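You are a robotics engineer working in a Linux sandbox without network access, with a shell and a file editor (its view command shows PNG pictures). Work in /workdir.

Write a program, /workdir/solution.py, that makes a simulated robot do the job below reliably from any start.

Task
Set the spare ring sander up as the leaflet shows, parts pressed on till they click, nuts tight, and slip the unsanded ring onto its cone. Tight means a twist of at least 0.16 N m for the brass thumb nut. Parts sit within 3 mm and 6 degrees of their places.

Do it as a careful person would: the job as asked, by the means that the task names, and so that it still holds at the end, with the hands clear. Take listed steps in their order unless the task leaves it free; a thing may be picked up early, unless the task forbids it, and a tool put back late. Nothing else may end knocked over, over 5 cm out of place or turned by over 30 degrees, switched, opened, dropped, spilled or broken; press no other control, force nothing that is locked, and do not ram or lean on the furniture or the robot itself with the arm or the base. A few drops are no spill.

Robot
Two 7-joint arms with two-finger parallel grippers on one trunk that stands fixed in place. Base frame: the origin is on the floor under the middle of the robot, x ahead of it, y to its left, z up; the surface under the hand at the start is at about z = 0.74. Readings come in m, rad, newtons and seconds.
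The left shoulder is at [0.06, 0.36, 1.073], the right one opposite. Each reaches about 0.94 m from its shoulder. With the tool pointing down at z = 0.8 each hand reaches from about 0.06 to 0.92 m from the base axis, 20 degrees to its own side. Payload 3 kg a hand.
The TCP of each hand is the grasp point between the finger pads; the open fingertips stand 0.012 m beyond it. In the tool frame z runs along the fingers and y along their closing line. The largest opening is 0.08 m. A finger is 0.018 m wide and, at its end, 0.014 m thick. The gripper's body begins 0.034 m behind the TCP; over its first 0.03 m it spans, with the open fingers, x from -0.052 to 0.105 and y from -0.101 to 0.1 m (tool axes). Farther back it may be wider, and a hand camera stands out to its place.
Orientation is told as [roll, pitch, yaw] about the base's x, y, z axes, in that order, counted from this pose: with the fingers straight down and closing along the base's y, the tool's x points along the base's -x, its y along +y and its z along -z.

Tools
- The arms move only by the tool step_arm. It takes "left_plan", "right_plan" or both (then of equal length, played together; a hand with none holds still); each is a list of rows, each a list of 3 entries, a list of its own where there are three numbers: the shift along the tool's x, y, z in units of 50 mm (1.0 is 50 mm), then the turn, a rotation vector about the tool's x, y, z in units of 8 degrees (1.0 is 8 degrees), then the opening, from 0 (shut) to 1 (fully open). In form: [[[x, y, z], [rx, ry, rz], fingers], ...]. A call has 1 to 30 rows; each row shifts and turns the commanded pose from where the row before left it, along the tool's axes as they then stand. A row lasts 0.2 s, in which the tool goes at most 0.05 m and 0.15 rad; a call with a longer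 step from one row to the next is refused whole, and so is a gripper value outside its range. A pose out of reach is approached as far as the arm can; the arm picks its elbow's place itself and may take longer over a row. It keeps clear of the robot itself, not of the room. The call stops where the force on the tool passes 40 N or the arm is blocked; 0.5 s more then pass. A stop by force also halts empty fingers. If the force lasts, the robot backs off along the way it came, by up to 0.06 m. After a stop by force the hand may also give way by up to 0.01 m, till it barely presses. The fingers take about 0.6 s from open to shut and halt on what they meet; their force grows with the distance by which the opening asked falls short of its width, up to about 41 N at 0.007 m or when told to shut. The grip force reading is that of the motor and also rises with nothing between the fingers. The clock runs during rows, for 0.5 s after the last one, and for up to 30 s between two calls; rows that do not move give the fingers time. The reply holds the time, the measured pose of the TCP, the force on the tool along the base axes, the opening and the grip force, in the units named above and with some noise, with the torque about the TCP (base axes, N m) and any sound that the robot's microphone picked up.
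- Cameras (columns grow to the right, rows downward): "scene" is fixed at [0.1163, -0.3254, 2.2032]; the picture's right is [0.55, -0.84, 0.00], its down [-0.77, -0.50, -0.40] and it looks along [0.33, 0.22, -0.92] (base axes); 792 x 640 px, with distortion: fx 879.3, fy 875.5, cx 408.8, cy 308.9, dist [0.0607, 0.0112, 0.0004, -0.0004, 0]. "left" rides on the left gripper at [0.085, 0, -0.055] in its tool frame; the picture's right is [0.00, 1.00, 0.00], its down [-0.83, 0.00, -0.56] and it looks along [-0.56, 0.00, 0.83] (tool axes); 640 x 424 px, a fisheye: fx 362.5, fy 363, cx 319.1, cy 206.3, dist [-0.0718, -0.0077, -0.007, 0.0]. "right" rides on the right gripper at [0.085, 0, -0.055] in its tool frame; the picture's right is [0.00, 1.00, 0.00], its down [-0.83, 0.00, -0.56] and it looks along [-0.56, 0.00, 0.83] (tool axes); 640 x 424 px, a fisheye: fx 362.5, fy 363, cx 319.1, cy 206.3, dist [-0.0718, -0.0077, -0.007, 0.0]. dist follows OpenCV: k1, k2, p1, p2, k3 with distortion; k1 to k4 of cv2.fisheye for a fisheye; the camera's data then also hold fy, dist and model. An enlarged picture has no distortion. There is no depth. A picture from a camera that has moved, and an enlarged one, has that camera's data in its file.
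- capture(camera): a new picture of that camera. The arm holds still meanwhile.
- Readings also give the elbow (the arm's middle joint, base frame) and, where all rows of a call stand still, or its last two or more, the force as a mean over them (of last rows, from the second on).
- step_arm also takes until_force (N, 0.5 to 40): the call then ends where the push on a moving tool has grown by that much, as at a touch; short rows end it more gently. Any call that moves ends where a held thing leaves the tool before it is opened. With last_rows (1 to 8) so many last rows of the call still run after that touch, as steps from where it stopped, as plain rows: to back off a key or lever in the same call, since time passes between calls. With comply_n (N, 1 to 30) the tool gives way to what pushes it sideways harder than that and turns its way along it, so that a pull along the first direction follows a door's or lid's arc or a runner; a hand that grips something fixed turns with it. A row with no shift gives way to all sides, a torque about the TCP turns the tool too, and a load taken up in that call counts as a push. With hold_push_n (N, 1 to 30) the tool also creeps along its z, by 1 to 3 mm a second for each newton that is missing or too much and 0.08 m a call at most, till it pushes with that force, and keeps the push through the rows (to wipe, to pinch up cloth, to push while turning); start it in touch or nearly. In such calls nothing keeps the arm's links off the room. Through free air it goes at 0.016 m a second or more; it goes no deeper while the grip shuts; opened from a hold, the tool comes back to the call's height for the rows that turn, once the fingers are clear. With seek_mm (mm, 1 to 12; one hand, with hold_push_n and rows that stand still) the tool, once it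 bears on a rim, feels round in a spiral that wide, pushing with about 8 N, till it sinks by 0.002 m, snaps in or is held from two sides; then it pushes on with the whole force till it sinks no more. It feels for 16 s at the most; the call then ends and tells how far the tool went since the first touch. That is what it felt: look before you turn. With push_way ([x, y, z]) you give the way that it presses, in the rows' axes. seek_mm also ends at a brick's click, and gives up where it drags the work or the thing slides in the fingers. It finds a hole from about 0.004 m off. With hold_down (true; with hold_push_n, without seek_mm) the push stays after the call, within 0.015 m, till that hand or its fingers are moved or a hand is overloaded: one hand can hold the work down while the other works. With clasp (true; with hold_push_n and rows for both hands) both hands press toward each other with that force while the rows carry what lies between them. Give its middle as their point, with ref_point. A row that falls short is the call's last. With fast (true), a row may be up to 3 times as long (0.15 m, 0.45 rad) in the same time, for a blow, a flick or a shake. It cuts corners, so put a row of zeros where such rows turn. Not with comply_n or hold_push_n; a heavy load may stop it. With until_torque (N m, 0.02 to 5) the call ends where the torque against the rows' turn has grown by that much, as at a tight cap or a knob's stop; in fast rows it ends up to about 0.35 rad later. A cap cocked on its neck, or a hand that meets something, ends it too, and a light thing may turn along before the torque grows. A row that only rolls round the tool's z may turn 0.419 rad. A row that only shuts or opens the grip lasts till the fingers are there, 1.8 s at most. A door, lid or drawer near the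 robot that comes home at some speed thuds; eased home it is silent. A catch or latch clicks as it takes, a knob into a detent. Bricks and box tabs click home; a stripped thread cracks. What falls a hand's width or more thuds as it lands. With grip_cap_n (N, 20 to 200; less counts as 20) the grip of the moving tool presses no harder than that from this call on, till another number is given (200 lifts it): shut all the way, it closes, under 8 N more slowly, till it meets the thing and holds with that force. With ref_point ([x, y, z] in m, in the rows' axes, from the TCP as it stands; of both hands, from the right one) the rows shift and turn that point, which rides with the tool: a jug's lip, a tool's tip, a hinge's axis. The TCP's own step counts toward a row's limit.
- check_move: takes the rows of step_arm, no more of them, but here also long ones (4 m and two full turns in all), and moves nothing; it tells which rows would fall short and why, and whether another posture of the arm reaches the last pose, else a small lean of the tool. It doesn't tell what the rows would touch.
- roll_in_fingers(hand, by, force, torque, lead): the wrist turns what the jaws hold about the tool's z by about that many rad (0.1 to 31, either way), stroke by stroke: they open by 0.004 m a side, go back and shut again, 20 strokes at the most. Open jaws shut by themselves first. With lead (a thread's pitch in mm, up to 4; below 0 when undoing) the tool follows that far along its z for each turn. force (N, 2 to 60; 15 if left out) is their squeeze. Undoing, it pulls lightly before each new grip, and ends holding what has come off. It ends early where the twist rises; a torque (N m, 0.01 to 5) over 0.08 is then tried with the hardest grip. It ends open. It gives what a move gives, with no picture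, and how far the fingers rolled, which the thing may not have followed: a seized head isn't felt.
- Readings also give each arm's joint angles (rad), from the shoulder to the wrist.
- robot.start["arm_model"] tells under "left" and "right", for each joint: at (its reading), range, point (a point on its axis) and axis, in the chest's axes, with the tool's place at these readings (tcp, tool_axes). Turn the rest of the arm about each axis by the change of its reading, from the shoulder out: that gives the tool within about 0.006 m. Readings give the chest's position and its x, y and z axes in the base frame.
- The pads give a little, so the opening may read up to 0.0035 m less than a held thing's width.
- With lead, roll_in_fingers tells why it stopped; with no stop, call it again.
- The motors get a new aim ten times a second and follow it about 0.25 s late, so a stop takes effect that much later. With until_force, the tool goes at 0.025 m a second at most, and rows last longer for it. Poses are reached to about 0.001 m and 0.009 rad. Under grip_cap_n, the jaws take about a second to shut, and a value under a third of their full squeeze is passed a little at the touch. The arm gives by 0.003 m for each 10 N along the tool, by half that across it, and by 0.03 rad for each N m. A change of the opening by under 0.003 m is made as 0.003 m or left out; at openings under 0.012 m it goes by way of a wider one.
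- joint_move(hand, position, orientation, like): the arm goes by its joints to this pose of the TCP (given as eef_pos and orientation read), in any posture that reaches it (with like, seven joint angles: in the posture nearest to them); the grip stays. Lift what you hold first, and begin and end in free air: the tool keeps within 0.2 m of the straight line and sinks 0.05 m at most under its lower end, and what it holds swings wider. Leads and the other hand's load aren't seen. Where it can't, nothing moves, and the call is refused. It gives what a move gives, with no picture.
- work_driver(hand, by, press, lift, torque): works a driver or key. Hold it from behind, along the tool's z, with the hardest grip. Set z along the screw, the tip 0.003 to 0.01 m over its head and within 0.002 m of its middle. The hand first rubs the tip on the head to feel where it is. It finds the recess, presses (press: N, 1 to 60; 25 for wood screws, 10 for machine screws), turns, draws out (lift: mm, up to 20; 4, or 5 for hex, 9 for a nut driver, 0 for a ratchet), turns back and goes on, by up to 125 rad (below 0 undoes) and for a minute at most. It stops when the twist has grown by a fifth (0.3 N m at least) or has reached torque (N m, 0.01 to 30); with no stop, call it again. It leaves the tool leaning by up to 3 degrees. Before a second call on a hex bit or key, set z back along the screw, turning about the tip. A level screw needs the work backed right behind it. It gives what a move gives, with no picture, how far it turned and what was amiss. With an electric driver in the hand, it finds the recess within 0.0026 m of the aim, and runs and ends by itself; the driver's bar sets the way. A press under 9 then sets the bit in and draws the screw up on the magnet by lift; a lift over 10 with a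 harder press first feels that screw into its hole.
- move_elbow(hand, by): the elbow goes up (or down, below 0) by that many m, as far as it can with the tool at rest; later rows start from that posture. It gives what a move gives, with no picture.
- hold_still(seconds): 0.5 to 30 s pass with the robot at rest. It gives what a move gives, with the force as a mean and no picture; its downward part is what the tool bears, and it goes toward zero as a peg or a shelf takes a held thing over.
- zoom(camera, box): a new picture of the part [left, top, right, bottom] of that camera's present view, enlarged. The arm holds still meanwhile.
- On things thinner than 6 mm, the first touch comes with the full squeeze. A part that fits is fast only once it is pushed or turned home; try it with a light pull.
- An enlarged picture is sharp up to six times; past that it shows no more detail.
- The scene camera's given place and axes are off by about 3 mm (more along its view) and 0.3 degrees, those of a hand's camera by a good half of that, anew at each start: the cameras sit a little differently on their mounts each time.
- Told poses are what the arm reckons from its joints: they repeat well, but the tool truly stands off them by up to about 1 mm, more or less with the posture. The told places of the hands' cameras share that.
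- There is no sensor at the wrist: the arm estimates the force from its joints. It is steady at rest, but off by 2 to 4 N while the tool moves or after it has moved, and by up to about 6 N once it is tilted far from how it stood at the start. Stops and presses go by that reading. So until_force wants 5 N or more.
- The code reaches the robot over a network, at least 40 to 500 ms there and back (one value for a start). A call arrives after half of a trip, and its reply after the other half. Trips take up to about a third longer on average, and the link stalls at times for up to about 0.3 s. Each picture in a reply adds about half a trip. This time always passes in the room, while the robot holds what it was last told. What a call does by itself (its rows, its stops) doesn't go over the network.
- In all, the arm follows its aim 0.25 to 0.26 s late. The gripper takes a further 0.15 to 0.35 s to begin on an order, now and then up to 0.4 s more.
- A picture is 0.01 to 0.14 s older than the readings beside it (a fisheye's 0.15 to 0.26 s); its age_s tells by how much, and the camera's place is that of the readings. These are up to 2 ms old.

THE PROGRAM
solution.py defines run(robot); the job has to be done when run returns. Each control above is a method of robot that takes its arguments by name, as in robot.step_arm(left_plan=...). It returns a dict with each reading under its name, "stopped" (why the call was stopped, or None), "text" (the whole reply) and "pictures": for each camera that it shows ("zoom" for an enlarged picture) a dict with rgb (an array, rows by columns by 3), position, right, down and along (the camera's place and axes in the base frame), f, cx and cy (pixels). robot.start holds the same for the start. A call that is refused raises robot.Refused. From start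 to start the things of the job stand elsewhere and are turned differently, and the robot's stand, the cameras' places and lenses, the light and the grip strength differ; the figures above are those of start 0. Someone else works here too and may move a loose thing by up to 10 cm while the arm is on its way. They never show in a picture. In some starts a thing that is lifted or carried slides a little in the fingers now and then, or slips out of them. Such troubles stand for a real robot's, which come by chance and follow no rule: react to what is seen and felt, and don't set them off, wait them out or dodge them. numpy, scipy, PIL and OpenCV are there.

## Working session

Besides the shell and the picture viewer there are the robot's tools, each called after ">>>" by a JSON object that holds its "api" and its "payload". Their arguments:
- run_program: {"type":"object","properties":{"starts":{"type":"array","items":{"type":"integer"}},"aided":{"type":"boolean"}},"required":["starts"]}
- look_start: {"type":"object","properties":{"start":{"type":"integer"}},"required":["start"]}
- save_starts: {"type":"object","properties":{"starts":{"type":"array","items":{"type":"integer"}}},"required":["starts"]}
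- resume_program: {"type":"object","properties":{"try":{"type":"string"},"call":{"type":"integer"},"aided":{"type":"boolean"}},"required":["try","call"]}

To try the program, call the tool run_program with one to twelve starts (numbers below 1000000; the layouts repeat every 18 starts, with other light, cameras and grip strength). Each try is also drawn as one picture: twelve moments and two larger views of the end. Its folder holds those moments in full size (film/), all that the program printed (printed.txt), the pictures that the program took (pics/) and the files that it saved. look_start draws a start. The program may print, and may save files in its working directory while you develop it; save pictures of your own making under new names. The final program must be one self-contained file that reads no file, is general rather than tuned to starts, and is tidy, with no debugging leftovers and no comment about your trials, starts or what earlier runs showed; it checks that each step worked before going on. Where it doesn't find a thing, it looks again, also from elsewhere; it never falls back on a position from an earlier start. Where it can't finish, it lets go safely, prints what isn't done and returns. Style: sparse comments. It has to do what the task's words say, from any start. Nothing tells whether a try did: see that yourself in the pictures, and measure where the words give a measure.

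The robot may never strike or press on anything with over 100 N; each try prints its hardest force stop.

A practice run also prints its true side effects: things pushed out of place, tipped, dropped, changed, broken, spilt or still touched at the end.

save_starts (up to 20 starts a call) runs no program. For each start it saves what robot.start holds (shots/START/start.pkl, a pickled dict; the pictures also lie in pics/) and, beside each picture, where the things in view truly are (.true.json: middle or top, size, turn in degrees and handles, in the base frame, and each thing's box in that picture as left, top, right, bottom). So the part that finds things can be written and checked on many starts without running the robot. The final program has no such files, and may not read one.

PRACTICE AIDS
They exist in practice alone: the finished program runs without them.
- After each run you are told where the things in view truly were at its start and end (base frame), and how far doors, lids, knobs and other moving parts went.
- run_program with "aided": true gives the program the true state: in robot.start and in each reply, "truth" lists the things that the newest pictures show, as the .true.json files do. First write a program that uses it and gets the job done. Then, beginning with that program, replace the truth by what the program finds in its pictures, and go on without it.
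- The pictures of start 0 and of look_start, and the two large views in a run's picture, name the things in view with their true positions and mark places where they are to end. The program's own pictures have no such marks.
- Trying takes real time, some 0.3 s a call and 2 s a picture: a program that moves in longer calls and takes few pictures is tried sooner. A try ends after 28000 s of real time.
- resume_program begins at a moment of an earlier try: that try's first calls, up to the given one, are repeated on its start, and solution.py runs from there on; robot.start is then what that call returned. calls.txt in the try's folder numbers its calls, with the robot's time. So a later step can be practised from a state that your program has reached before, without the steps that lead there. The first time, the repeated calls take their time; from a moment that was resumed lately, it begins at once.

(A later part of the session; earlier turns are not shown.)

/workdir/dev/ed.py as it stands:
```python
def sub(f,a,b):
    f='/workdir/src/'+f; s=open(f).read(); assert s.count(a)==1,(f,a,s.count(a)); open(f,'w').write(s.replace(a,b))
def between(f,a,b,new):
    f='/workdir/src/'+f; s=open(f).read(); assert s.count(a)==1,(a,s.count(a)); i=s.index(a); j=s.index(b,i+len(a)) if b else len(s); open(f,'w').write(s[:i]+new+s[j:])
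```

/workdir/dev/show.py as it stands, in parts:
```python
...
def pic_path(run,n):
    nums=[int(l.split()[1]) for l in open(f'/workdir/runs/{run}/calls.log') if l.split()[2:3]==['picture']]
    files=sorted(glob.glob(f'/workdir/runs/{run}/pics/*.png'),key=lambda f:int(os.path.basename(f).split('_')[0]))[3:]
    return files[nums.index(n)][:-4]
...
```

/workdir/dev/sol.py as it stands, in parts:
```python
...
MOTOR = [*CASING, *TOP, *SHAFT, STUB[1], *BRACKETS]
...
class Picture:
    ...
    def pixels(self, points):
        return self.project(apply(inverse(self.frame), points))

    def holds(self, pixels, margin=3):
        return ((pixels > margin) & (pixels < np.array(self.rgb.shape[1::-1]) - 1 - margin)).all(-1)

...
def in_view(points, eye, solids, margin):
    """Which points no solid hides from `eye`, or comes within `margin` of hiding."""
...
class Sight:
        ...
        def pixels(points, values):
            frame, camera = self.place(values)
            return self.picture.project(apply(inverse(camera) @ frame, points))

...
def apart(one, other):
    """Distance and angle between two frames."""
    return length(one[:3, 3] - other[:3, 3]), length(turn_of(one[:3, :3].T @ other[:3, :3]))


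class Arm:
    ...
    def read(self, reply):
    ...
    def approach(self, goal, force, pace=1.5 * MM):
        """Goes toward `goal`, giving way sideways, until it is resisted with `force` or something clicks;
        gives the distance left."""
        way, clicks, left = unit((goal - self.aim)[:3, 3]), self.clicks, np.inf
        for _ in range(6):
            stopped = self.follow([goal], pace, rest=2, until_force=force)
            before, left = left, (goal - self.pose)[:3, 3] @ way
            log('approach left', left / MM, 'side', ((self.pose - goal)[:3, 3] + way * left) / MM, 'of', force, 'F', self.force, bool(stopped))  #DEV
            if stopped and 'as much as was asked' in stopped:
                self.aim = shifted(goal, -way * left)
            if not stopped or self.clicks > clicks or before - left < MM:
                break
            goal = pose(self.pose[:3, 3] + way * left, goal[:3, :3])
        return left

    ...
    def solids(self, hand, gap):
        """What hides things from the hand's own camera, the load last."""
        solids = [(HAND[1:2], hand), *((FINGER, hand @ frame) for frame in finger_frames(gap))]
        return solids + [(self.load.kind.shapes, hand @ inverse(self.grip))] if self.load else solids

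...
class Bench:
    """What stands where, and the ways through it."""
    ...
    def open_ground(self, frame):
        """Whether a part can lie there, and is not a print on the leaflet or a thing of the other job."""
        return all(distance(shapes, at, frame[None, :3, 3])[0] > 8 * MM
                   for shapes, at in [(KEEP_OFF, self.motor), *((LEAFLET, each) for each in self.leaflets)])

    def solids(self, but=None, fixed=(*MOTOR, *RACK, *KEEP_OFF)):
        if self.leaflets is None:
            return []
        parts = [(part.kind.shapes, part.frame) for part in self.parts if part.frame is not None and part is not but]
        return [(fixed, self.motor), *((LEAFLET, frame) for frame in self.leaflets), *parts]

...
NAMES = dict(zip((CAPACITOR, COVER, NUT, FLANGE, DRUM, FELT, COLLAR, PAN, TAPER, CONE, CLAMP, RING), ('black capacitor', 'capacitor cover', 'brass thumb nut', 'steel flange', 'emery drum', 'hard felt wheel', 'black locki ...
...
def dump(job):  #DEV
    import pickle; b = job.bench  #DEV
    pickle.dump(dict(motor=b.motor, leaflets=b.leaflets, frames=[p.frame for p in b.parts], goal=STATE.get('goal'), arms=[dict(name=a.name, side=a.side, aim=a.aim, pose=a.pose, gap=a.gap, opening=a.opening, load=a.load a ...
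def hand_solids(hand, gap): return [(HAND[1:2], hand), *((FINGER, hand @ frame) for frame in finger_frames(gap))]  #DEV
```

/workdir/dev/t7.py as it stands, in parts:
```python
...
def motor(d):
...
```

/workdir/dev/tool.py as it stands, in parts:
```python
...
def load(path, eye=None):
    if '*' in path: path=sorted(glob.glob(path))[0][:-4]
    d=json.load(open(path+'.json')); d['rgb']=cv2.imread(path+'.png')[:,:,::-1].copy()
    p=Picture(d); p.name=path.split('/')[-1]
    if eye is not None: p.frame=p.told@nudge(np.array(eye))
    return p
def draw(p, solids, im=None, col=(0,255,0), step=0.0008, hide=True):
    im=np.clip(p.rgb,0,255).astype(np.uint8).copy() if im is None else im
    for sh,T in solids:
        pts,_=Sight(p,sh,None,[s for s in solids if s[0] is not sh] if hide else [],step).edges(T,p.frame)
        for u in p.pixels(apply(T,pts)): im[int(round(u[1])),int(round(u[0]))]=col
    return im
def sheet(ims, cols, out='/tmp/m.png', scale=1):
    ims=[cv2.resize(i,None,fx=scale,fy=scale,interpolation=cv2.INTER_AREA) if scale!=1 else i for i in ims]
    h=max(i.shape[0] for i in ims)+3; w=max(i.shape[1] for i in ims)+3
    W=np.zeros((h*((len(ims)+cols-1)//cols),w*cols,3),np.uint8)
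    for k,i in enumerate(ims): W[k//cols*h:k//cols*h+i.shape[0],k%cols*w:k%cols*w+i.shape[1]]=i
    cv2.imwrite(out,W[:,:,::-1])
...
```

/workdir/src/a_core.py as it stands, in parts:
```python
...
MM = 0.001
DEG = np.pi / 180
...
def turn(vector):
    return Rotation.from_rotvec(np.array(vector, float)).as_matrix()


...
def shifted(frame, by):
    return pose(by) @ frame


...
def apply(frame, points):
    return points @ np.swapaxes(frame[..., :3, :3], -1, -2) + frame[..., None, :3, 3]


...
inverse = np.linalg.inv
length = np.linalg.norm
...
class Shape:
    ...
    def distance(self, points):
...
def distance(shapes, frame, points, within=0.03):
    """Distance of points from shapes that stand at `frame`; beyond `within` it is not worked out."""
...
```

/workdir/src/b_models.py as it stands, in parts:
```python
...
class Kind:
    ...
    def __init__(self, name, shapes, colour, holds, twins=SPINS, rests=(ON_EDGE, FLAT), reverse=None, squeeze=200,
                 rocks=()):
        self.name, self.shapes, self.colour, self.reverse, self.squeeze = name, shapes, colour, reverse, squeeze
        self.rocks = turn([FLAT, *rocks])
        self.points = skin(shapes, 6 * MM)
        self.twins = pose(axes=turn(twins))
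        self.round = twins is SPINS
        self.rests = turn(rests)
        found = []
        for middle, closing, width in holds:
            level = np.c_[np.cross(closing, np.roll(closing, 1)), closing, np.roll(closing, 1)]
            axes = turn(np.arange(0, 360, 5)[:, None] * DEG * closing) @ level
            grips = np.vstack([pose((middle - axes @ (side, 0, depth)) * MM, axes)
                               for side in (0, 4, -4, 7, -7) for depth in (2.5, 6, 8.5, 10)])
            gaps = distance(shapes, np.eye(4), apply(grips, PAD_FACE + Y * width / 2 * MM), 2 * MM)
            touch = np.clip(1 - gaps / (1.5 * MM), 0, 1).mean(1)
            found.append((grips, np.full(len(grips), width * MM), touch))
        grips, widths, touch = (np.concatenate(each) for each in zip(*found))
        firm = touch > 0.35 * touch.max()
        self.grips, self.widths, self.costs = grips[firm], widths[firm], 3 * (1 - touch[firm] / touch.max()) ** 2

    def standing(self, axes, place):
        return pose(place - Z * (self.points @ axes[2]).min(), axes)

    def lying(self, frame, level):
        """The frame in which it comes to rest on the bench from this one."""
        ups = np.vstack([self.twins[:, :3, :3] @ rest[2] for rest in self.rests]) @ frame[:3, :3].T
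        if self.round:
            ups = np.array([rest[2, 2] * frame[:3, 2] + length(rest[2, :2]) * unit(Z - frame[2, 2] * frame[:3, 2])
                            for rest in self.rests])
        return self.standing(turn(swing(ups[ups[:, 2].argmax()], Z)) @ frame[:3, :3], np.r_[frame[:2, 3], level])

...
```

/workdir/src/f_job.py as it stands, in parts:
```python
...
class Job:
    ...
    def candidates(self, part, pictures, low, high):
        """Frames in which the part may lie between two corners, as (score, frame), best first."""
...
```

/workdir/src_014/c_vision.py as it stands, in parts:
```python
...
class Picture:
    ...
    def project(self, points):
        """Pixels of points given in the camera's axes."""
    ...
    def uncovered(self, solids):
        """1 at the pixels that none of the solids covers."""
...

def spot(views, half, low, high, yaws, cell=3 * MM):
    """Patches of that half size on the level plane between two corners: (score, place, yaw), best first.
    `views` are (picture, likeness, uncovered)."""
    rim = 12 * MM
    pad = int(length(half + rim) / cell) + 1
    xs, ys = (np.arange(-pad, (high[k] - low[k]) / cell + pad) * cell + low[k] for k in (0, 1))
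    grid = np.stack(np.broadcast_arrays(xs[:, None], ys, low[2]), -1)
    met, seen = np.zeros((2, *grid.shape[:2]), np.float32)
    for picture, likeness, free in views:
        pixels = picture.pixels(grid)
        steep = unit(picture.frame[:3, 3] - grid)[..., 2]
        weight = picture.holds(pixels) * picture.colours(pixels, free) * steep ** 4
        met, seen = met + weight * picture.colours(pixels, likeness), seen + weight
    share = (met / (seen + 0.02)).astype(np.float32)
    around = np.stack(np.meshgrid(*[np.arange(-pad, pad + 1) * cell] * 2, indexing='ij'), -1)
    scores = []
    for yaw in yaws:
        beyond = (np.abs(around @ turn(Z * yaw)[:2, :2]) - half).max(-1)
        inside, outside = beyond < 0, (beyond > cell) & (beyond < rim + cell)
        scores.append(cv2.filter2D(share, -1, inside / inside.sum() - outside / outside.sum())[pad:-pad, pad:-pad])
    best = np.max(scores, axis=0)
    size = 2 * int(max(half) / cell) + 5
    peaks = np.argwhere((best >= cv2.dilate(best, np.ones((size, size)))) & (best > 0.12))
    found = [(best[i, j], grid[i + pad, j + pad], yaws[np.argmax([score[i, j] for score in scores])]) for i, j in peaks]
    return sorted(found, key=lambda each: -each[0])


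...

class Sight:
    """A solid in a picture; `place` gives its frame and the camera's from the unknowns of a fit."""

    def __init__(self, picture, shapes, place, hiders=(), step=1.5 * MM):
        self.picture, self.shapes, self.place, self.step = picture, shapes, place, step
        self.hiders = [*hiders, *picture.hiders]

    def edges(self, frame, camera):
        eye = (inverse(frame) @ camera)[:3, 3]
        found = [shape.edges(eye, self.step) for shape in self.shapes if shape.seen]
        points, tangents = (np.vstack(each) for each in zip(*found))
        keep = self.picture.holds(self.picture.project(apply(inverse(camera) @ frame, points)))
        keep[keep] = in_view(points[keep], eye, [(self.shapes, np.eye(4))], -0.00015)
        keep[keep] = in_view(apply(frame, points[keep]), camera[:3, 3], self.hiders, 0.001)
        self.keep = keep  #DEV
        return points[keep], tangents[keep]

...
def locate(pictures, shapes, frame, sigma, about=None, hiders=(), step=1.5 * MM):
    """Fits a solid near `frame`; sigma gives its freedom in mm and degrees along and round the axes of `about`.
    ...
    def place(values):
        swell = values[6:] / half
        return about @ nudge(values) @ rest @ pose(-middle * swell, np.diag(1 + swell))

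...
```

```bash
cd /workdir; for n in 2 20 8 9 10 28 11 14 15; do echo "-- $n"; awk '/== carry/{exit} /== rake/{on=1} on' runs/015_start$n/log.txt | grep -v " off \|fit steel\|== find\|gripped" | awk '!/ fit /||$0~/share 0\.[6-9]/' | sed 's/ moved.*true-est/ T/; s/ moved.* at / at /; s/0\.00/0/g; s/\(\[[0-9.]* \[[^]]*\]\]\).*/\1/; s/approach left/ap/; s/side.*of/of/' | cut -c1-80 | awk '{printf "%s; ", $0} END{print ""}' | cut -c1-1500; done
```

```text
-- 2
328 == rake capacitor left 90/35; 346 ap 0.06 of 10 F [0.10 -0.80 -0.10] False; 349 stroke -31/-48/23 [95.5 47.4] [-14.6 78.7]; 363 ap 0.34 of 5 F [1.80 -1.80 -1.80] False; 376 spots [0.87 0.23 0.76] [[0.79 [852.4 196.6]]; 381 local [[0.37 [857.4 192.6]]; 393 local [[0.22 [1067.4 57.6]]; 397 local [[0.20 [947.4 90.6]]; 400 local [[0.24 [956.4 99.6]]; 408 local [[0.30 [614.4 315.6]]; 413 local []; 417 spots [0.89 0.25 0.74 1.00] [[0.78 [852.4 199.6]]; 420 local [[0.29 [626.4 369.6]]; 424 spots [0.71 0.25 0.74 1.00] [[0.77 [852.4 199.6]]; 431 spots [0.95 0.05 0.74 1.00] [[0.77 [852.4 199.6]]; 435 spots [0.89 0.50 0.74 1.00] [[0.77 [852.4 199.6]]; 440 local [[0.43 [932.4 630.6]]; 444 spots [0.69 0.50 0.74 1.00] [[0.75 [852.4 199.6]]; 451 spots [0.74 -0.12 0.74 1.00] [[0.75 [852.4 199.6]]; 458 spots [0.49 0.35 0.74 1.00] [[0.75 [852.4 199.6]]; 464 spots [0.49 0.05 0.74 1.00] [[0.75 [852.4 199.6]]; 471 spots [0.49 -0.25 0.74 1.00] [[0.75 [852.4 199.6]]; 478 spots [0.73 -0.40 0.74 1.00] [[0.75 [852.4 199.6]]; 485 local [[0.54 [914.4 54.6]]; 485 stroke -151/-28 [-183.2 215.9] [80.0 0.52]; 520 ap -0.67 of 5 F [-2.70 -0.30 -0.60] False; 531 spots [0.68 0.32 0.76] [[0.73 [855.4 202.6]]; 536 local [[0.62 [857.4 201.6]]; 536 fit capacitor [177] share 0.92 T [-0.13 -0.59 0.49]; 536 fit capacitor [177] share 0.92 T [-0.13 -0.59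 0.49]; 536 stroke -52/-54/14 [68.7 97.0] [-75.6 26.2]; 548 ap 0.07 of 5 F [0.20 -1.40 -0.20] False; 561 spots [0.78 0.22 0.75] [[0.79 [795.4 232.6]]; 564 local [[0.
-- 20
219 == rake capacitor left 90/35; 239 ap 0.27 of 10 F [3.00 -1.10 0.60] False; 242 stroke -31/-46/25 [93.4 48.5] [6.10 79.8]; 257 ap -0.01 of 5 F [2.30 0.20 -1.50] False; 269 spots [0.89 0.23 0.75] [[0.81 [870.7 220.9]]; 272 local [[0.79 [869.7 219.9]]; 272 fit capacitor [98] share 0.85 T [0.87 -0.69 -0.08]; 272 fit capacitor [98] share 0.85 T [0.87 -0.69 -0.08]; 272 stroke -80/-36/-3 [82.5 122.8] [-11.5 79.2]; 287 ap 11.9 of 5 F [2.70 -0.30 -1.80] True; 289 ap 12.0 of 5 F [2.10 -0.20 -1.40] True; 295 spots [0.86 0.30 0.75] [[0.84 [870.7 223.9]]; 299 local [[0.64 [869.7 219.9]]; 299 fit capacitor [109] share 0.92 T [-0.52 -1.01 0.01]; 299 fit capacitor [109] share 0.92 T [-0.52 -1.01 0.01]; 299 stroke -70/-38/2 [83.9 124.1] [-11.5 79.2]; 311 ap 0.25 of 5 F [1.70 -1.70 -2.40] False; 324 spots [0.86 0.30 0.75] [[0.76 [852.7 307.9]]; 328 local [[0.78 [854.7 303.9]]; 328 fit capacitor [119] share 0.88 T [-0.18 -1.75 -0.05]; 328 fit capacitor [119] share 0.88 T [-0.18 -1.75 -0.05]; 347 ap 0.82 of 6 F [2.90 -0.10 0.40] False; 350 == rake thumb nut left 90/35; 359 == rake thumb nut left 91/50; 370 ap -0.01 of 10 F [2.90 -0.40 -0.40] False; 373 stroke -115/-25/-14 [-63.5 113.6] [-15.6 57.9]; 389 ap -0.29 of 5 F [2.50 0.10 -0.40] False; 399 spots [0.71 0.27 0.75] [[0.76 [699.7 244.9]]; 402 local [[0.79 [701.7 243.9]]; 402 fit thumb nut [146] share 0.93 T [-0.84 -1.20 -0.23]; 415 ap 0.50 of 6 F [1.40 0.70 0.40] False; 
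-- 8
88 == rake capacitor left 90/35; 100 ap 0.79 of 10 F [0.60 -3.40 0] False; 103 stroke -57/-45/4 [79.5 122.0] [-68.1 41.9]; 118 ap 0.45 of 5 F [1.90 -3.30 1.10] False; 130 spots [0.80 0.21 0.75] [[0.77 [800.9 213.8]]; 134 local [[0.78 [796.9 215.8]]; 134 fit capacitor [61] share 0.90 T [1.26 -1.09 0.54]; 134 fit capacitor [61] share 0.90 T [1.26 -1.09 0.54]; 134 stroke 43/-25/-1 [10.8 166.3] [-76.0 25.0]; 151 ap 0.50 of 5 F [-0.90 -2.00 1.00] False; 161 spots [0.72 0.24 0.75] [[0.79 [731.9 249.8]]; 164 local [[0.76 [730.9 251.8]]; 164 fit capacitor [72] share 0.89 T [1.37 -1.11 0.55]; 164 fit capacitor [72] share 0.89 T [1.37 -1.11 0.55]; 164 fit capacitor [72] share 0.60 T [3.78 -4.63 -6.39]; 164 fit capacitor [72] share 0.60 T [4.03 -4.47 -6.59]; 186 ap -0.27 of 6 F [0.90 -1.50 -0.20] False; 
-- 9
167 == rake thumb nut left 90/35; 187 ap 0.14 of 10 F [-1.60 0 -2.60] False; 190 stroke -22/-27/14 [82.6 78.7] [-0.01 80.0]; 202 ap -0.26 of 5 F [-0.90 0.40 -1.60] False; 214 spots [0.82 0.21 0.75] [[0.73 [809.3 166.9]]; 216 local [[0.75 [808.3 168.9]]; 216 fit thumb nut [96] share 0.94 T [0.15 0.11 0.34]; 228 ap -0.03 of 6 F [-0.10 1.80 -0.80] True; 230 ap -0.03 of 6 F [-0.20 1.60 -1.00] False; 
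-- 10
108 == rake capacitor left 90/35; 134 ap 0.33 of 10 F [0.60 2.40 2.30] False; 137 stroke -52/-63/20 [87.1 72.6] [14.7 58.2]; 152 ap 0.29 of 5 F [-0.40 3.40 2.00] False; 162 spots [0.89 0.13 0.75] [[0.79 [889.4 130.1]]; 167 local [[0.40 [894.4 132.1]]; 167 fit capacitor [65] share 0.96 T [0.48 -0.13 0.11]; 167 fit capacitor [65] share 0.96 T [0.48 -0.13 0.11]; 167 stroke -69/-48/-7 [100.1 132.0] [-79.9 -3.45]; 178 ap 0.24 of 5 F [-0.60 0.90 2.60] False; 190 spots [0.81 0.13 0.75] [[0.66 [817.4 151.1]]; 194 local [[0.59 [822.4 147.1]]; 194 fit capacitor [75] share 0.92 T [-0.06 0.29 0.06]; 194 fit capacitor [75] share 0.92 T [-0.06 0.29 0.06]; 194 stroke 34/-23/5 [30.7 147.6] [-17.0 10.5]; 208 ap 0.22 of 5 F [-2.40 0.80 -0.40] False; 216 spots [0.80 0.16 0.75] [[0.53 [790.4 163.1]]; 220 local [[0.64 [798.4 153.1]]; 220 fit capacitor [85] share 0.75 T [1.69 0.65 0.14]; 220 fit capacitor [85] share 0.75 T [1.69 0.66 0.13]; 220 stroke 34/-10/16 [13.9 158.2] [-70.3 -38.2]; 231 ap 0.05 of 5 F [-2.00 1.30 1.40] False; 238 route -3.00 2 False; 244 spots [0.73 0.12 0.75] [[0.75 [748.4 142.1]]; 247 local [[0.71 [747.4 144.1]]; 247 fit capacitor [95] share 0.85 T [1.20 0.25 0]; 247 fit capacitor [95] share 0.85 T [1.20 0.25 0]; 264 ap 0.43 of 6 F [-0.90 1.90 3.50] False; 267 == rake thumb nut left 90/35; 282 ap -0.15 of 10 F [0.30 2.00 2.40] False; 285 stroke -32/-37/-26 [-51.0 -96.1] [-67.6 -18.1]; 296 ap 0.03 of 5 F [-2.60 0.70 0.10] False; 306 spots [0.67 -0.11 0.75] [[0.77 [700.4 -91
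-- 28
100 == rake capacitor left 90/35; 125 ap 0.28 of 10 F [-4.10 -1.10 -0.40] False; 128 stroke -59/-63/16 [85.8 71.5] [14.6 58.2]; 142 ap 8.00 of 5 F [-2.50 -3.70 -1.90] True; 144 ap 0.01 of 5 F [-1.90 -2.50 -1.80] False; 154 spots [0.89 0.13 0.75] [[0.79 [891.9 124.1]]; 158 local [[0.22 [899.9 123.1]]; 163 local [[0.41 [623.9 273.1]]; 170 local []; 173 local []; 176 spots [0.89 0.15 0.74 1.00] [[0.82 [891.9 124.1]]; 180 local [[0.55 [632.9 333.1]]; 180 fit capacitor [79] share 0.61 T [262.7 -213.3 -2.40]; 180 fit capacitor [79] share 0.66 T [268.0 -210.9 0.67]; 180 fit capacitor [79] share 0.66 T [268.0 -210.9 0.67]; 180 stroke 3/-9/-5 [-166.0 333.8] [0.01 80.0]; 199 ap 0.28 of 5 F [-0.50 0.30 -0.40] False; 209 spots [0.62 0.41 0.75] [[0.79 [882.9 124.1]]; 213 local [[0.80 [890.9 123.1]]; 213 fit capacitor [89] share 0.83 T [0.71 -0.58 0.88]; 213 fit capacitor [89] share 0.83 T [0.71 -0.58 0.88]; 213 stroke -58/-47/-3 [101.4 123.5] [-80.0 2.67]; 226 ap 0.04 of 5 F [-1.10 -2.90 -2.00] False; 237 spots [0.81 0.13 0.75] [[0.69 [816.9 139.1]]; 240 local [[0.68 [815.9 141.1]]; 240 fit capacitor [99] share 0.91 T [0.84 -1.18 0.87]; 240 fit capacitor [99] share 0.91 T [0.84 -1.18 0.87]; 240 stroke 57/-13/12 [29.2 140.1] [-76.7 22.8]; 253 ap 0.24 of 5 F [-1.50 0.70 -0.50] False; 264 spots [0.74 0.16 0.75] [[0.71 [750.9 136.1]]; 266 local [[0.64 [752.9 132.1]]; 266 fit capacitor [109] share 0.88 T [1.07 0.35 0.72]; 266 fit capacitor [109] share 0.87 T [1.07 0.35 0.72]; 282 ap 0.57 of 6 
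-- 11
78 == rake capacitor left 90/35; 91 ap -0.17 of 10 F [1.10 -0.50 3.30] False; 94 stroke 70/-6/8 [23.6 132.7] [-79.8 5.81]; 104 ap -0.46 of 5 F [0 -0.20 -0.50] False; 114 spots [0.73 0.24 0.75] [[0.73 [732.6 237.3]]; 117 local [[0.72 [731.6 236.3]]; 117 fit capacitor [60] share 0.80 T [1.63 0.96 -0.45]; 117 fit capacitor [60] share 0.80 T [1.62 0.97 -0.45]; 117 stroke -88/-39 [-54.2 140.8] [-29.8 3.15]; 129 ap -0.49 of 5 F [2.00 -1.40 1.00] False; 137 spots [0.70 0.24 0.75] [[0.81 [702.6 246.3]]; 140 local [[0.80 [704.6 245.3]]; 140 fit capacitor [70] share 0.84 T [0.42 0.52 -0.47]; 140 fit capacitor [70] share 0.84 T [0.42 0.52 -0.47]; 140 fit capacitor [70] share 0.70 T [3.07 -0.17 -4.01]; 140 fit capacitor [70] share 0.70 T [3.07 -0.17 -4.01]; 162 ap -0.34 of 6 F [2.40 -1.00 0.60] False; 
-- 14
79 == rake capacitor cover left 90/35; 92 ap -0.07 of 10 F [-0.50 -1.50 -0.50] False; 95 stroke -58/-53/-10 [169.2 146.0] [-79.9 -4.11]; 109 ap -0.26 of 5 F [-1.40 -3.60 -0.20] False; 121 spots [0.83 0.14 0.76] [[0.57 [840.7 133.6]]; 125 local [[0.62 [836.7 132.6]]; 125 fit capacitor cover [59] share 0.82 T [-0.14 0.13 0.07]; 125 stroke -51/-41/5 [99.4 133.3] [-79.9 3.66]; 138 ap 0.28 of 5 F [0.10 -1.30 -0.70] False; 150 spots [0.76 0.14 0.76] [[0.48 [744.7 133.6]]; 154 local [[0.32 [761.7 147.6]]; 154 fit capacitor cover [69] share 0.64 T [1.69 0.61 0.11]; 162 local [[0.23 [1031.7 144.6]]; 166 spots [0.84 0.15 0.74 1.00] [[0.47 [765.7 136.6]]; 170 spots [0.66 0.15 0.74 1.00] [[0.46 [765.7 136.6]]; 176 spots [0.90 -0.05 0.74 1.00] [[0.47 [765.7 136.6]]; 180 spots [0.84 0.40 0.74 1.00] [[0.60 [930.7 520.6]]; 185 local [[0.60 [965.7 540.6]]; 200 spots [0.64 0.40 0.74 1.00] [[0.55 [930.7 520.6]]; 205 spots [0.44 0.25 0.74 1.00] [[0.55 [930.7 520.6]]; 221 spots [0.68 -0.22 0.74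 1.00] [[0.55 [930.7 520.6]]; 227 spots [0.44 -0.05 0.74 1.00] [[0.55 [930.7 520.6]]; 232 spots [0.43 -0.35 0.74 1.00] [[0.55 [930.7 520.6]]; 238 spots [0.68 -0.50 0.74 1.00] [[0.55 [930.7 520.6]]; 238 stroke -63/-45/10 [26.6 130.8] [-59.1 53.9]; 255 ap -0 of 5 F [-1.10 -2.00 -1.30] False; 266 spots [0.70 0.19 0.76] [[0.48 [945.7 520.6]]; 269 local [[0.24 [950.7 549.6]]; 269 fit capacitor cover [107] share 0.72 T [-236.3 -364.5 -2.15]; 269 fit capacitor cover [107] share 0.70 T [-238.7 -367.2 0.24]; 274 loc
-- 15
74 == rake thumb nut left 90/35; 97 ap 0.65 of 10 F [3.50 0.90 -0.20] False; 100 stroke -93/-36/-7 [105.4 115.9] [-69.3 40.0]; 114 ap -0.46 of 5 F [3.80 1.40 0] False; 125 spots [0.77 0.16 0.75] [[0.74 [781.8 160.6]]; 128 local [[0.74 [777.8 162.6]]; 128 fit thumb nut [59] share 0.94 T [-0.10 0.30 0.68]; 146 ap 0.06 of 6 F [3.30 2.50 -0.80] False; 
```

```bash
cd /workdir/dev; rm -f /tmp/m.png; p() { grep "^$2 fit capac" ../runs/015_start$1/log.txt | head -1 | sed 's/.*r \[\([0-9]*\)\].*/\1/'; }; S=400 C=3 python show.py 015_start28 $(p 28 158) $(p 28 180) 015_start2 $(p 2 381) $(p 2 485) 015_start14 $(p 14 154) $(p 14 269)
```

```text
(no output)
```

View /tmp/m.png

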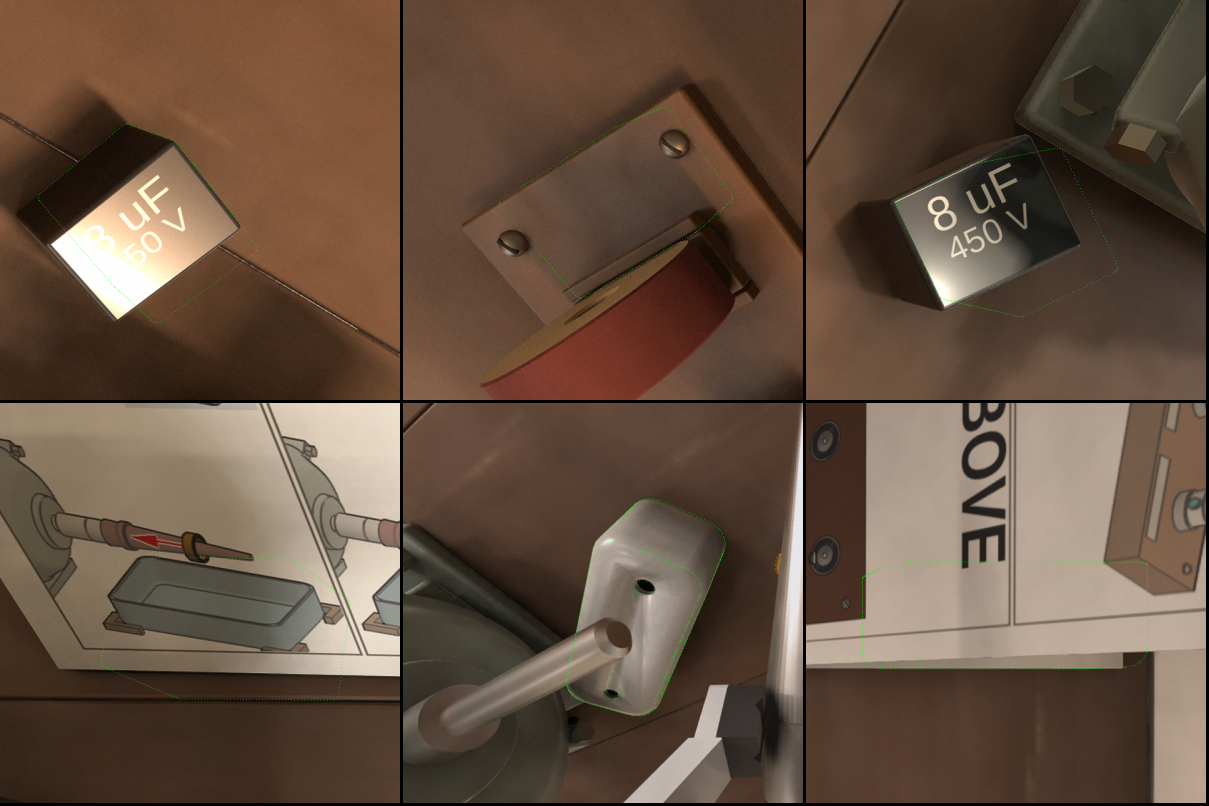

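```bash
cd /workdir/dev
cat > drops.py <<'E'
from show import *
def records():
    out=[]
    for f in sorted(glob.glob('/workdir/runs/015_*/drops.jsonl')):
        for l in open(f):
            d=json.loads(l); d['run']=f.split('/')[3]
            if len(d['pics'])==3: out.append(d)
    return out
def setup(d):
    b=Bench(); b.motor=np.array(d['motor']); b.leaflets=[np.array(x) for x in d['leaflets']]
    for p,f in zip(b.parts,d['frames']): p.frame=None if f is None else np.array(f)
    ps=[]
    for x in d['pics']:
        p=load(pic_path(d['run'],x['n'])); p.frame=np.array(x['cam']); p.hand=np.array(x['hand']); p.hiders=hand_solids(p.hand,.08); ps.append(p)
    return b,b.parts[d['index']],ps,np.array(d['true']['centre'])
E
cat > t40.py <<'E'
from drops import *
R=records(); print(len(R)); out=[]
for k,d in enumerate(R):
    b,part,ps,c=setup(d); job=Job.__new__(Job); job.bench=b
    f=job.candidates(part,ps[:1],b.motor[:3,3]-(.45,.62,0),b.motor[:3,3]+(.26,.52,0))
    f=[(s,x) for s,x in f if b.open_ground(x)]
    u=[]
    for s,x in f:
        if all(length(x[:2,3]-y)>.04 for _,y in u): u.append((s,x[:2,3]))
    hit=[(i,s,length(y-c[:2])) for i,(s,y) in enumerate(u) if length(y-c[:2])<.035]
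    vis=in_view(c[None]+Z*.002,ps[0].frame[:3,3],b.solids(part,MOTOR)+ps[0].hiders,0)[0] and ps[0].holds(ps[0].pixels(c[None]))[0]
    out.append((d['index'],f"{k}:{part.kind.name.split()[-1][:5]} "+(f'#{hit[0][0]} {hit[0][1]:.2f} {hit[0][2]*1000:.0f}' if hit else 'NONE')+('' if vis else ' hid')+(f' ({u[0][0]:.2f})' if u and not(hit and hit[0][0]==0) else '')))
print(' | '.join(x for _,x in sorted(out)))
E
python t40.py
```

```text
94
0:capac #0 0.79 2 | 10:capac #0 0.78 1 | 21:capac #0 0.84 3 | 29:capac #0 0.73 3 | 34:capac #0 0.79 0 | 45:capac #0 0.82 4 | 57:capac #0 0.84 3 | 68:capac #0 0.74 1 | 82:capac #0 0.86 2 | 83:capac #0 0.74 2 | 11:cover NONE (0.24) | 1:cover #0 0.54 3 | 35:cover #0 0.47 2 | 12:nut NONE hid | 22:nut #0 0.47 3 | 2:nut #0 0.80 2 | 30:nut #0 0.57 5 | 46:nut #0 0.70 8 | 58:nut #0 0.78 5 | 71:nut #0 0.79 2 | 84:nut #0 0.78 3 | 36:nut #0 0.68 2 | 47:nut #0 0.63 9 | 72:nut NONE (0.12) | 85:nut #0 0.51 2 | 13:flang #0 0.69 2 | 23:flang #2 0.52 2 (0.73) | 31:flang #0 0.63 26 | 37:flang #2 0.44 4 (0.78) | 3:flang #6 0.28 16 (0.70) | 48:flang #3 0.46 5 (0.68) | 59:flang #0 0.61 5 | 69:flang #2 0.38 4 (0.47) | 73:flang #2 0.45 8 (0.60) | 86:flang #4 0.37 13 (0.53) | 14:drum #0 0.59 6 | 24:drum #0 0.80 3 | 32:drum #0 0.80 6 | 38:drum #0 0.17 17 | 49:drum NONE | 4:drum #0 0.82 7 | 60:drum #0 0.58 7 | 70:drum NONE | 74:drum NONE | 87:drum #0 0.59 13 | 15:wheel #0 0.86 4 | 25:wheel #0 0.67 3 | 33:wheel #0 0.72 5 | 39:wheel #0 0.63 7 | 50:wheel #0 0.74 2 | 5:wheel #0 0.79 4 | 61:wheel #0 0.76 3 | 75:wheel #0 0.45 4 | 88:wheel #0 0.79 7 | 16:flang #0 0.54 3 | 26:flang #4 0.49 3 (0.80) | 40:flang #2 0.45 6 (0.76) | 51:flang #2 0.55 3 (0.69) | 62:flang #1 0.50 18 (0.81) | 6:flang #7 0.38 14 (0.63) | 76:flang #2 0.55 5 (0.71) | 89:flang #0 0.63 2 | 17:colla #0 0.57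 8 | 27:colla #0 0.59 2 | 41:colla #0 0.62 5 | 52:colla #0 0.57 1 | 63:colla NONE (0.45) | 77:colla #1 0.56 3 (0.58) | 90:colla #0 0.39 15 | 18:taper #0 0.46 18 | 28:taper #0 0.50 4 | 53:taper #1 0.53 6 (0.59) | 64:taper #0 0.43 4 | 78:taper NONE hid (0.15) | 19:cone #0 0.50 4 | 42:cone #0 0.50 3 | 54:cone #0 0.43 13 | 65:cone #0 0.50 0 | 79:cone #0 0.45 5 | 7:cone #0 0.43 15 | 91:cone #0 0.48 2 | 43:ring NONE | 55:ring #0 0.60 4 | 66:ring #0 0.80 3 | 80:ring NONE hid | 8:ring #0 0.29 11 | 92:ring #0 0.49 9 | 20:ring #1 0.55 34 (0.64) | 44:ring #4 0.17 1 (0.27) | 56:ring #0 0.79 2 | 67:ring #0 0.68 2 | 81:ring #7 0.21 11 hid (0.56) | 93:ring #0 0.54 2 | 9:ring NONE hid (0.23)
```

```bash
cd /workdir/dev; python - <<'E'
from ed import *
sub('c_vision.py','''def spot(views, half,''','''def edge_maps(picture, solids, scale):
    """For eight directions, how plainly an edge runs that way near each pixel of the shrunk picture."""
    def shrunk(image):
        return cv2.resize(image, None, fx=scale, fy=scale, interpolation=cv2.INTER_AREA)

    small = shrunk(np.sqrt(picture.rgb + 8) * 16)
    down, right = np.gradient(cv2.GaussianBlur(small - 0.5 * small.mean(2, keepdims=True), (0, 0), 0.7), axis=(0, 1))
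    slopes = np.array([length(down * np.cos(angle) - right * np.sin(angle), axis=2) for angle in np.arange(8) * np.pi / 8])
    slopes = np.maximum(slopes - np.roll(slopes, 4, 0), 0) * (slopes / (slopes.max(0) + 1e-6)) ** 4
    maps = np.array([cv2.GaussianBlur(cv2.dilate(each / (each + 3), np.ones((3, 3))), (0, 0), 1) for each in slopes])
    free = shrunk(picture.uncovered(solids))
    return (maps - maps.mean(0)) * free + 0.1 * (1 - free)


def guesses(pictures, kind, place, solids):
    """Rough frames of a part within 3 cm of a place on the bench, best first; its edges are tried in every turn."""
    cell = kind.size / 25 + 0.3 * MM
    xs = np.arange(-0.03, 0.03, cell)
    offsets = np.stack(np.meshgrid(xs, xs, np.arange(0, 0.022, 2 * cell)), -1).reshape(-1, 3)
    frames = [kind.standing(axes, place) for axes in kind.postures]
    scores = np.zeros((len(frames), len(offsets)), np.float32) - 3 * offsets[:, 2]
    for picture in pictures:
        middle, eye = frames[0][None, :3, 3], picture.frame[:3, 3]
        scale = min(1, length(middle - eye) / picture.focal[0] / cell * 1.5)
        shifts = np.round((picture.pixels(middle + offsets) - picture.pixels(middle)) * scale).astype(int)
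        pad, maps = np.abs(shifts).max(), edge_maps(picture, solids, scale)
        size = np.array(maps.shape[:0:-1])
        maps = np.pad(maps, ((0, 0), (2 * pad, 2 * pad), (2 * pad, 2 * pad)))
        for score, frame in zip(scores, frames):
            points, tangents = shown_edges(kind.shapes, (inverse(frame) @ picture.frame)[:3, 3], kind.size / 6)
            pixels = picture.pixels(apply(frame, points))
            along = picture.pixels(apply(frame, points + 1e-4 * tangents)) - pixels
            ways = np.round(np.arctan2(along[:, 1], along[:, 0]) * 8 / np.pi).astype(int) % 8
            corners = np.clip(pixels * scale, -pad, size + pad - 1).astype(int) + pad
            met = sum(maps[way, v:v + 2 * pad + 1, u:u + 2 * pad + 1] for way, (u, v) in zip(ways, corners))
            score += met[shifts[:, 1] + pad, shifts[:, 0] + pad] / (len(points) + 25)
    return [shifted(frames[k], offsets[scores[k].argmax()]) for k in np.argsort(-scores.max(1))]


def spot(views, half,''')
between('c_vision.py','''        eye = (inverse(frame) @ camera)[:3, 3]
        found''','''        keep[keep] = in_view(apply(frame''','''        points, tangents = shown_edges(self.shapes, (inverse(frame) @ camera)[:3, 3], self.step)
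        keep = self.picture.holds(self.picture.project(apply(inverse(camera) @ frame, points)))
''')
sub('c_vision.py','''class Sight:''','''def shown_edges(shapes, eye, step):
    points, tangents = (np.vstack(each) for each in zip(*(shape.edges(eye, step) for shape in shapes if shape.seen)))
    keep = in_view(points, eye, [(shapes, np.eye(4))], -0.15 * MM)
    return points[keep], tangents[keep]


class Sight:''')
sub('c_vision.py',"        self.keep = keep  #DEV\n","")
sub('b_models.py','''        self.rests = turn(rests)
''','''        self.rests, self.size = turn(rests), length(self.points, axis=1).max()
        tilts = range(60, 121, 10) if self.size > 0.05 else range(0, 181 if reverse is None else 91, 15)
        self.postures = [turn(Z * yaw) @ axes for axes in (turn(np.outer(tilts, Y) * DEG) if self.round else self.rests)
                         for yaw in np.arange(0, 1, 1 / (1 + int(30 * length(axes[:2, 2]))) if self.round else 1 / 36) * 2 * np.pi]
''')
E
cat > t41.py <<'E'
from drops import *
R=records(); out=[]
sel=[int(a) for a in sys.argv[1:]] or range(len(R))
for k in sel:
    d=R[k]; b,part,ps,c=setup(d); t0=time.time(); rng=np.random.default_rng(k)
    G=guesses(ps[1:],part.kind,np.r_[c[:2]+rng.normal(size=2)*.007,b.level],b.solids(part,MOTOR))
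    e=[length(g[:3,3]-c)*1000 for g in G]; tl=[np.arccos(g[2,2])/DEG for g in G]
    out.append((d['index'],f"{k}:{part.kind.name.split()[-1][:5]} t{d['true']['tilt']} "+' '.join(f'{x:.0f}/{t:.0f}' for x,t in zip(e[:3],tl))+f' {time.time()-t0:.0f}s'))
print(' | '.join(x for _,x in sorted(out)))
E
time python t41.py
```

```text
0:capac t90 1/90 1/90 1/90 4s | 10:capac t90 1/90 1/90 1/90 4s | 21:capac t90 1/90 1/90 1/90 4s | 29:capac t90 1/90 1/90 1/90 3s | 34:capac t90 3/90 3/90 3/90 4s | 45:capac t90 5/90 5/90 5/90 3s | 57:capac t0 1/180 1/180 1/0 3s | 68:capac t180 2/180 2/0 2/180 3s | 82:capac t180 1/0 1/0 1/180 3s | 83:capac t90 1/90 1/90 1/90 3s | 11:cover t0 4/180 4/180 3/90 3s | 1:cover t0 1/180 1/180 3/90 3s | 35:cover t0 1/180 1/180 2/90 3s | 12:nut t90 1/90 1/90 2/105 4s | 22:nut t44 1/45 2/45 2/30 4s | 2:nut t0 2/15 1/0 2/15 4s | 30:nut t90 1/90 8/90 5/60 4s | 46:nut t44 1/45 1/45 3/75 4s | 58:nut t180 4/15 4/15 2/0 4s | 71:nut t0 2/0 3/15 2/15 4s | 84:nut t0 2/0 1/15 1/15 4s | 36:nut t90 1/90 1/90 1/105 4s | 47:nut t180 2/180 3/0 3/165 4s | 72:nut t44 2/45 2/45 3/45 4s | 85:nut t0 1/0 1/15 1/15 4s | 13:flang t180 2/15 2/0 4/15 2s | 23:flang t90 5/75 5/75 2/90 2s | 31:flang t90 50/75 43/75 49/75 2s | 37:flang t90 2/90 2/90 1/90 2s | 3:flang t0 1/0 4/15 4/15 2s | 48:flang t90 1/90 1/90 8/75 2s | 59:flang t90 1/90 2/90 4/90 2s | 69:flang t90 2/90 3/90 6/75 2s | 73:flang t90 1/90 1/90 6/75 2s | 86:flang t180 1/0 4/15 4/15 2s | 14:drum t90 1/90 2/90 8/90 2s | 24:drum t90 2/90 2/90 1/90 2s | 32:drum t90 3/90 3/90 7/75 2s | 38:drum t42 1/45 1/30 2/45 2s | 49:drum t0 2/0 8/15 10/15 2s | 4:drum t90 3/90 3/90 11/75 2s | 60:drum t126 2/60 1/60 1/45 2s | 70:drum t0 2/0 6/15 7/15 2s | 74:drum t90 1/90 6/90 4/90 3s | 87:drum t90 1/90 1/90 1/90 2s | 15:wheel t90 5/90 3/90 6/90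 2s | 25:wheel t9 3/15 2/15 2/15 2s | 33:wheel t90 2/90 1/90 2/90 2s | 39:wheel t90 2/90 2/90 3/90 2s | 50:wheel t90 2/90 2/90 11/75 2s | 5:wheel t90 5/90 5/90 9/90 2s | 61:wheel t180 2/0 6/15 6/15 2s | 75:wheel t90 2/90 1/90 1/90 2s | 88:wheel t90 2/90 2/90 4/90 2s | 16:flang t90 1/90 1/90 1/90 3s | 26:flang t90 3/90 3/90 1/75 2s | 40:flang t90 1/90 1/90 4/75 3s | 51:flang t90 5/75 2/90 2/90 2s | 62:flang t90 3/90 3/90 5/75 3s | 6:flang t0 1/0 4/15 4/15 3s | 76:flang t90 1/90 2/90 2/90 3s | 89:flang t180 1/0 4/15 4/15 2s | 17:colla t0 1/0 4/15 4/15 3s | 27:colla t90 2/90 2/90 5/75 3s | 41:colla t90 1/90 1/90 5/75 3s | 52:colla t180 1/0 3/15 3/15 3s | 63:colla t90 1/90 1/90 1/90 3s | 77:colla t0 1/0 3/15 3/15 3s | 90:colla t22 1/15 1/30 2/15 3s | 18:taper t78 16/60 8/70 8/70 3s | 28:taper t95 5/100 4/90 14/80 3s | 53:taper t90 9/90 14/70 5/80 3s | 64:taper t90 1/90 13/80 3/100 3s | 78:taper t95 5/90 8/100 16/80 3s | 19:cone t96 33/60 26/70 19/80 3s | 42:cone t97 29/60 22/70 13/90 3s | 54:cone t116 7/110 16/100 12/100 3s | 65:cone t90 15/80 10/70 23/60 3s | 79:cone t97 23/70 32/60 16/80 3s | 7:cone t118 4/110 1/120 3/120 3s | 91:cone t96 14/90 23/70 31/60 3s | 43:ring t90 2/90 2/90 4/90 3s | 55:ring t90 9/90 1/90 9/90 3s | 66:ring t90 2/90 2/90 2/45 3s | 80:ring t90 6/75 8/75 1/60 3s | 8:ring t0 0/15 3/0 1/15 3s | 92:ring t180 1/0 4/15 4/15 3s | 20:ring t90 2/90 2/90 2/90 3s | 44:ring t180 3/0 3/15 2/15 3s | 56:ring t90 1/90 1/90 2/90 3s | 67:ring t90 1/90 2/90 1/90 3s | 81:ring t90 2/90 3/90 1/90 3s | 93:ring t90 1/90 1/90 1/90 3s | 9:ring t90 2/90 2/90 2/90 3s/workdir/dev/t41.py:7: RuntimeWarning: invalid value encountered in arccos
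  e=[length(g[:3,3]-c)*1000 for g in G]; tl=[np.arccos(g[2,2])/DEG for g in G]

real	4m36.785s
user	4m40.332s
sys	0m1.985s
```

```bash
cd /workdir/dev; python - <<'E'
from ed import *
sub('c_vision.py','''    return [shifted(frames[k], offsets[scores[k].argmax()]) for k in np.argsort(-scores.max(1))]
''','''    found = []
    for k in np.argsort(-scores.max(1)):
        frame = shifted(frames[k], offsets[scores[k].argmax()])
        points = apply(frame, kind.points)
        if all(distance(kind.shapes, other, points).max() > 2 * cell for other in found) and len(found) < 7:
            found.append(frame)
    return found
''')
sub('b_models.py',"range(60, 121, 10) if","(78, 90, 96, 106, 117) if")
sub('b_models.py',"1 / (1 + int(30 * length(axes[:2, 2])))","1 / (1 + int((20 + 400 * self.size) * length(axes[:2, 2])))")
s=open('/workdir/src/c_vision.py').read()
s+='''

def recognise(pictures, kind, place, solids):
    """The share of edges seen and the frame of the best match for a part near a place on the bench."""
    loose, fits = kind.size / MM / 12, []
    for guess in guesses(pictures, kind, place, solids):
        frame, share = locate(pictures, kind.shapes, guess, [1 + loose] * 3 + [5] * 3, hiders=solids)
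        fits.append((share, frame))
        level = kind.lying(frame, place[2])
        if apart(frame, level)[0] < 5 * MM + kind.size / 10 and apart(frame, level)[1] < 15 * DEG:
            frame, share = locate(pictures, kind.shapes, level, (loose, loose, 0.5, 0, 0, 3), hiders=solids)
            fits.append((share + 0.03, frame))
    return max(fits, key=lambda each: each[0])
'''
open('/workdir/src/c_vision.py','w').write(s)
E
cat > t42.py <<'E'
from drops import *
from multiprocessing import Pool
R=records()
def one(k):
    d=R[k]; b,part,ps,c=setup(d); t0=time.time(); rng=np.random.default_rng(k); kind=part.kind
    if NEG:
        kind=[x for x in NAMES if x is not kind][k%11]
    s,f=recognise(ps[1:],kind,np.r_[c[:2]+rng.normal(size=2)*.007,b.level],b.solids(part,MOTOR))
    tl=np.arccos(np.clip(f[2,2],-1,1))/DEG; T=d['true']['tilt']
    dt=abs(tl-T) if kind.reverse is None else min(abs(tl-T),abs(180-tl-T))
    if NEG: return d['index'],f"{k}:{kind.name.split()[-1][:5]} on {part.kind.name.split()[-1][:5]} {s:.2f}",f,s
    return d['index'],f"{k}:{part.kind.name.split()[-1][:5]} {s:.2f} {length(f[:3,3]-c)*1000:.0f}"+(f' TILT {T}/{tl:.0f}' if dt>4 else '')+(f' {time.time()-t0:.0f}s' if time.time()-t0>15 else ''),f,s
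NEG=os.environ.get('NEG')
sel=[int(a) for a in sys.argv[1:]] or range(len(R))
with Pool(2) as p: out=p.map(one,sel)
print(' | '.join(x[1] for x in sorted(out,key=lambda x:x[0] if not NEG else -x[3])))
if not NEG:
    old=pickle.load(open('/tmp/rec.pkl','rb')) if os.path.exists('/tmp/rec.pkl') else {}
    old.update({k:(o[2],o[3]) for k,o in zip(sel,out)}); pickle.dump(old,open('/tmp/rec.pkl','wb'))
E
export OMP_NUM_THREADS=1 OPENBLAS_NUM_THREADS=1; time python t42.py
```

```text
0:capac 0.87 1 | 10:capac 0.80 2 | 21:capac 0.82 1 | 29:capac 0.87 0 | 34:capac 0.99 0 | 45:capac 0.82 3 | 57:capac 0.94 1 | 68:capac 0.94 2 | 82:capac 0.89 1 | 83:capac 0.95 1 | 1:cover 0.87 1 | 11:cover 0.65 2 | 35:cover 0.76 1 | 2:nut 0.92 1 | 12:nut 0.82 1 | 22:nut 0.94 1 | 30:nut 0.78 2 | 46:nut 0.81 3 | 58:nut 0.81 1 | 71:nut 0.94 2 | 84:nut 0.86 1 | 36:nut 0.85 1 | 47:nut 0.70 1 | 72:nut 0.93 4 | 85:nut 0.99 0 | 3:flang 0.76 0 TILT 0/4 | 13:flang 0.80 2 | 23:flang 0.78 1 | 31:flang 0.03 53 | 37:flang 0.74 0 | 48:flang 0.58 1 | 59:flang 0.81 1 | 69:flang 0.63 2 | 73:flang 0.81 43 TILT 90/100 | 86:flang 0.76 1 | 4:drum 0.85 1 | 14:drum 0.74 1 | 24:drum 0.86 1 | 32:drum 0.84 0 | 38:drum 0.83 1 | 49:drum 0.92 2 | 60:drum 0.87 1 | 70:drum 0.62 2 | 74:drum 0.55 2 | 87:drum 0.77 1 | 5:wheel 0.80 1 | 15:wheel 0.85 2 | 25:wheel 0.87 2 | 33:wheel 0.72 0 | 39:wheel 0.87 1 | 50:wheel 0.66 2 | 61:wheel 0.85 1 | 75:wheel 0.72 1 | 88:wheel 0.88 0 | 6:flang 0.80 1 | 16:flang 0.76 0 | 26:flang 0.84 2 | 40:flang 0.80 2 | 51:flang 0.82 2 | 62:flang 0.80 1 | 76:flang 0.76 1 | 89:flang 0.82 1 | 17:colla 0.74 1 | 27:colla 0.84 2 | 41:colla 0.85 1 | 52:colla 0.82 5 | 63:colla 0.79 1 | 77:colla 0.93 1 | 90:colla 0.73 1 | 18:taper 0.86 1 | 28:taper 0.67 1 | 53:taper 0.59 2 | 64:taper 0.76 1 | 78:taper 0.64 2 | 7:cone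 0.75 2 | 19:cone 0.85 0 | 42:cone 0.84 2 | 54:cone 0.76 1 | 65:cone 0.82 1 | 79:cone 0.80 1 | 91:cone 0.85 1 | 8:ring 0.91 3 | 43:ring 0.88 5 | 55:ring 0.77 1 | 66:ring 0.87 1 | 80:ring 0.77 2 | 92:ring 0.88 1 | 9:ring 0.93 1 | 20:ring 0.89 1 | 44:ring 0.90 2 | 56:ring 0.88 1 | 67:ring 0.89 1 | 81:ring 0.90 1 | 93:ring 0.85 1
real	4m23.540s
user	8m28.697s
sys	0m2.479s
```

```bash
cd /workdir/dev; export OMP_NUM_THREADS=1 OPENBLAS_NUM_THREADS=1; NEG=1 python t42.py | cut -c1-900; cat > t43.py <<'E'
from drops import *
R=records(); F=pickle.load(open('/tmp/rec.pkl','rb')); ims=[]
for k in map(int,sys.argv[1:]):
    b,part,ps,c=setup(R[k])
    for p in ps[1:]:
        im=cv2.resize(draw(p,[(part.kind.shapes,F[k][0])],step=.0004),(360,360),interpolation=cv2.INTER_AREA); cv2.putText(im,str(k),(4,16),0,.5,(255,255,0),1); ims.append(im)
sheet(ims,4)
E
rm -f /tmp/m.png; python t43.py 48 74 70 53 52 43
```

```text
39:pan on wheel 1.02 | 18:pan on taper 0.94 | 9:cone on ring 0.83 | 6:pan on flang 0.75 | 80:flang on ring 0.68 | 61:pan on wheel 0.68 | 4:wheel on drum 0.60 | 13:nut on flang 0.59 | 72:pan on nut 0.59 | 22:capac on nut 0.58 | 64:ring on taper 0.58 | 12:cover on nut 0.58 | 8:taper on ring 0.58 | 43:ring on ring 0.57 | 50:pan on wheel 0.56 | 77:capac on colla 0.54 | 68:flang on capac 0.54 | 73:taper on flang 0.53 | 19:taper on cone 0.53 | 41:cone on colla 0.52 | 53:ring on taper 0.52 | 14:flang on drum 0.52 | 21:ring on capac 0.52 | 45:nut on capac 0.51 | 65:ring on cone 0.51 | 90:nut on colla 0.50 | 62:taper on flang 0.50 | 5:colla on wheel 0.49 | 10:ring on capac 0.48 | 15:drum on wheel 0.46 | 58:drum on nut 0.46 | 57:flang on capac 0.45 | 44:capac on ring 0.45 | 47:drum on nut 0.45 | 71:colla on nut 0.44 | 32:ring on drum 0.44 | 76:ring on flang 0.44 | 82:colla on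 capac 0.44 | 81:drum 
```

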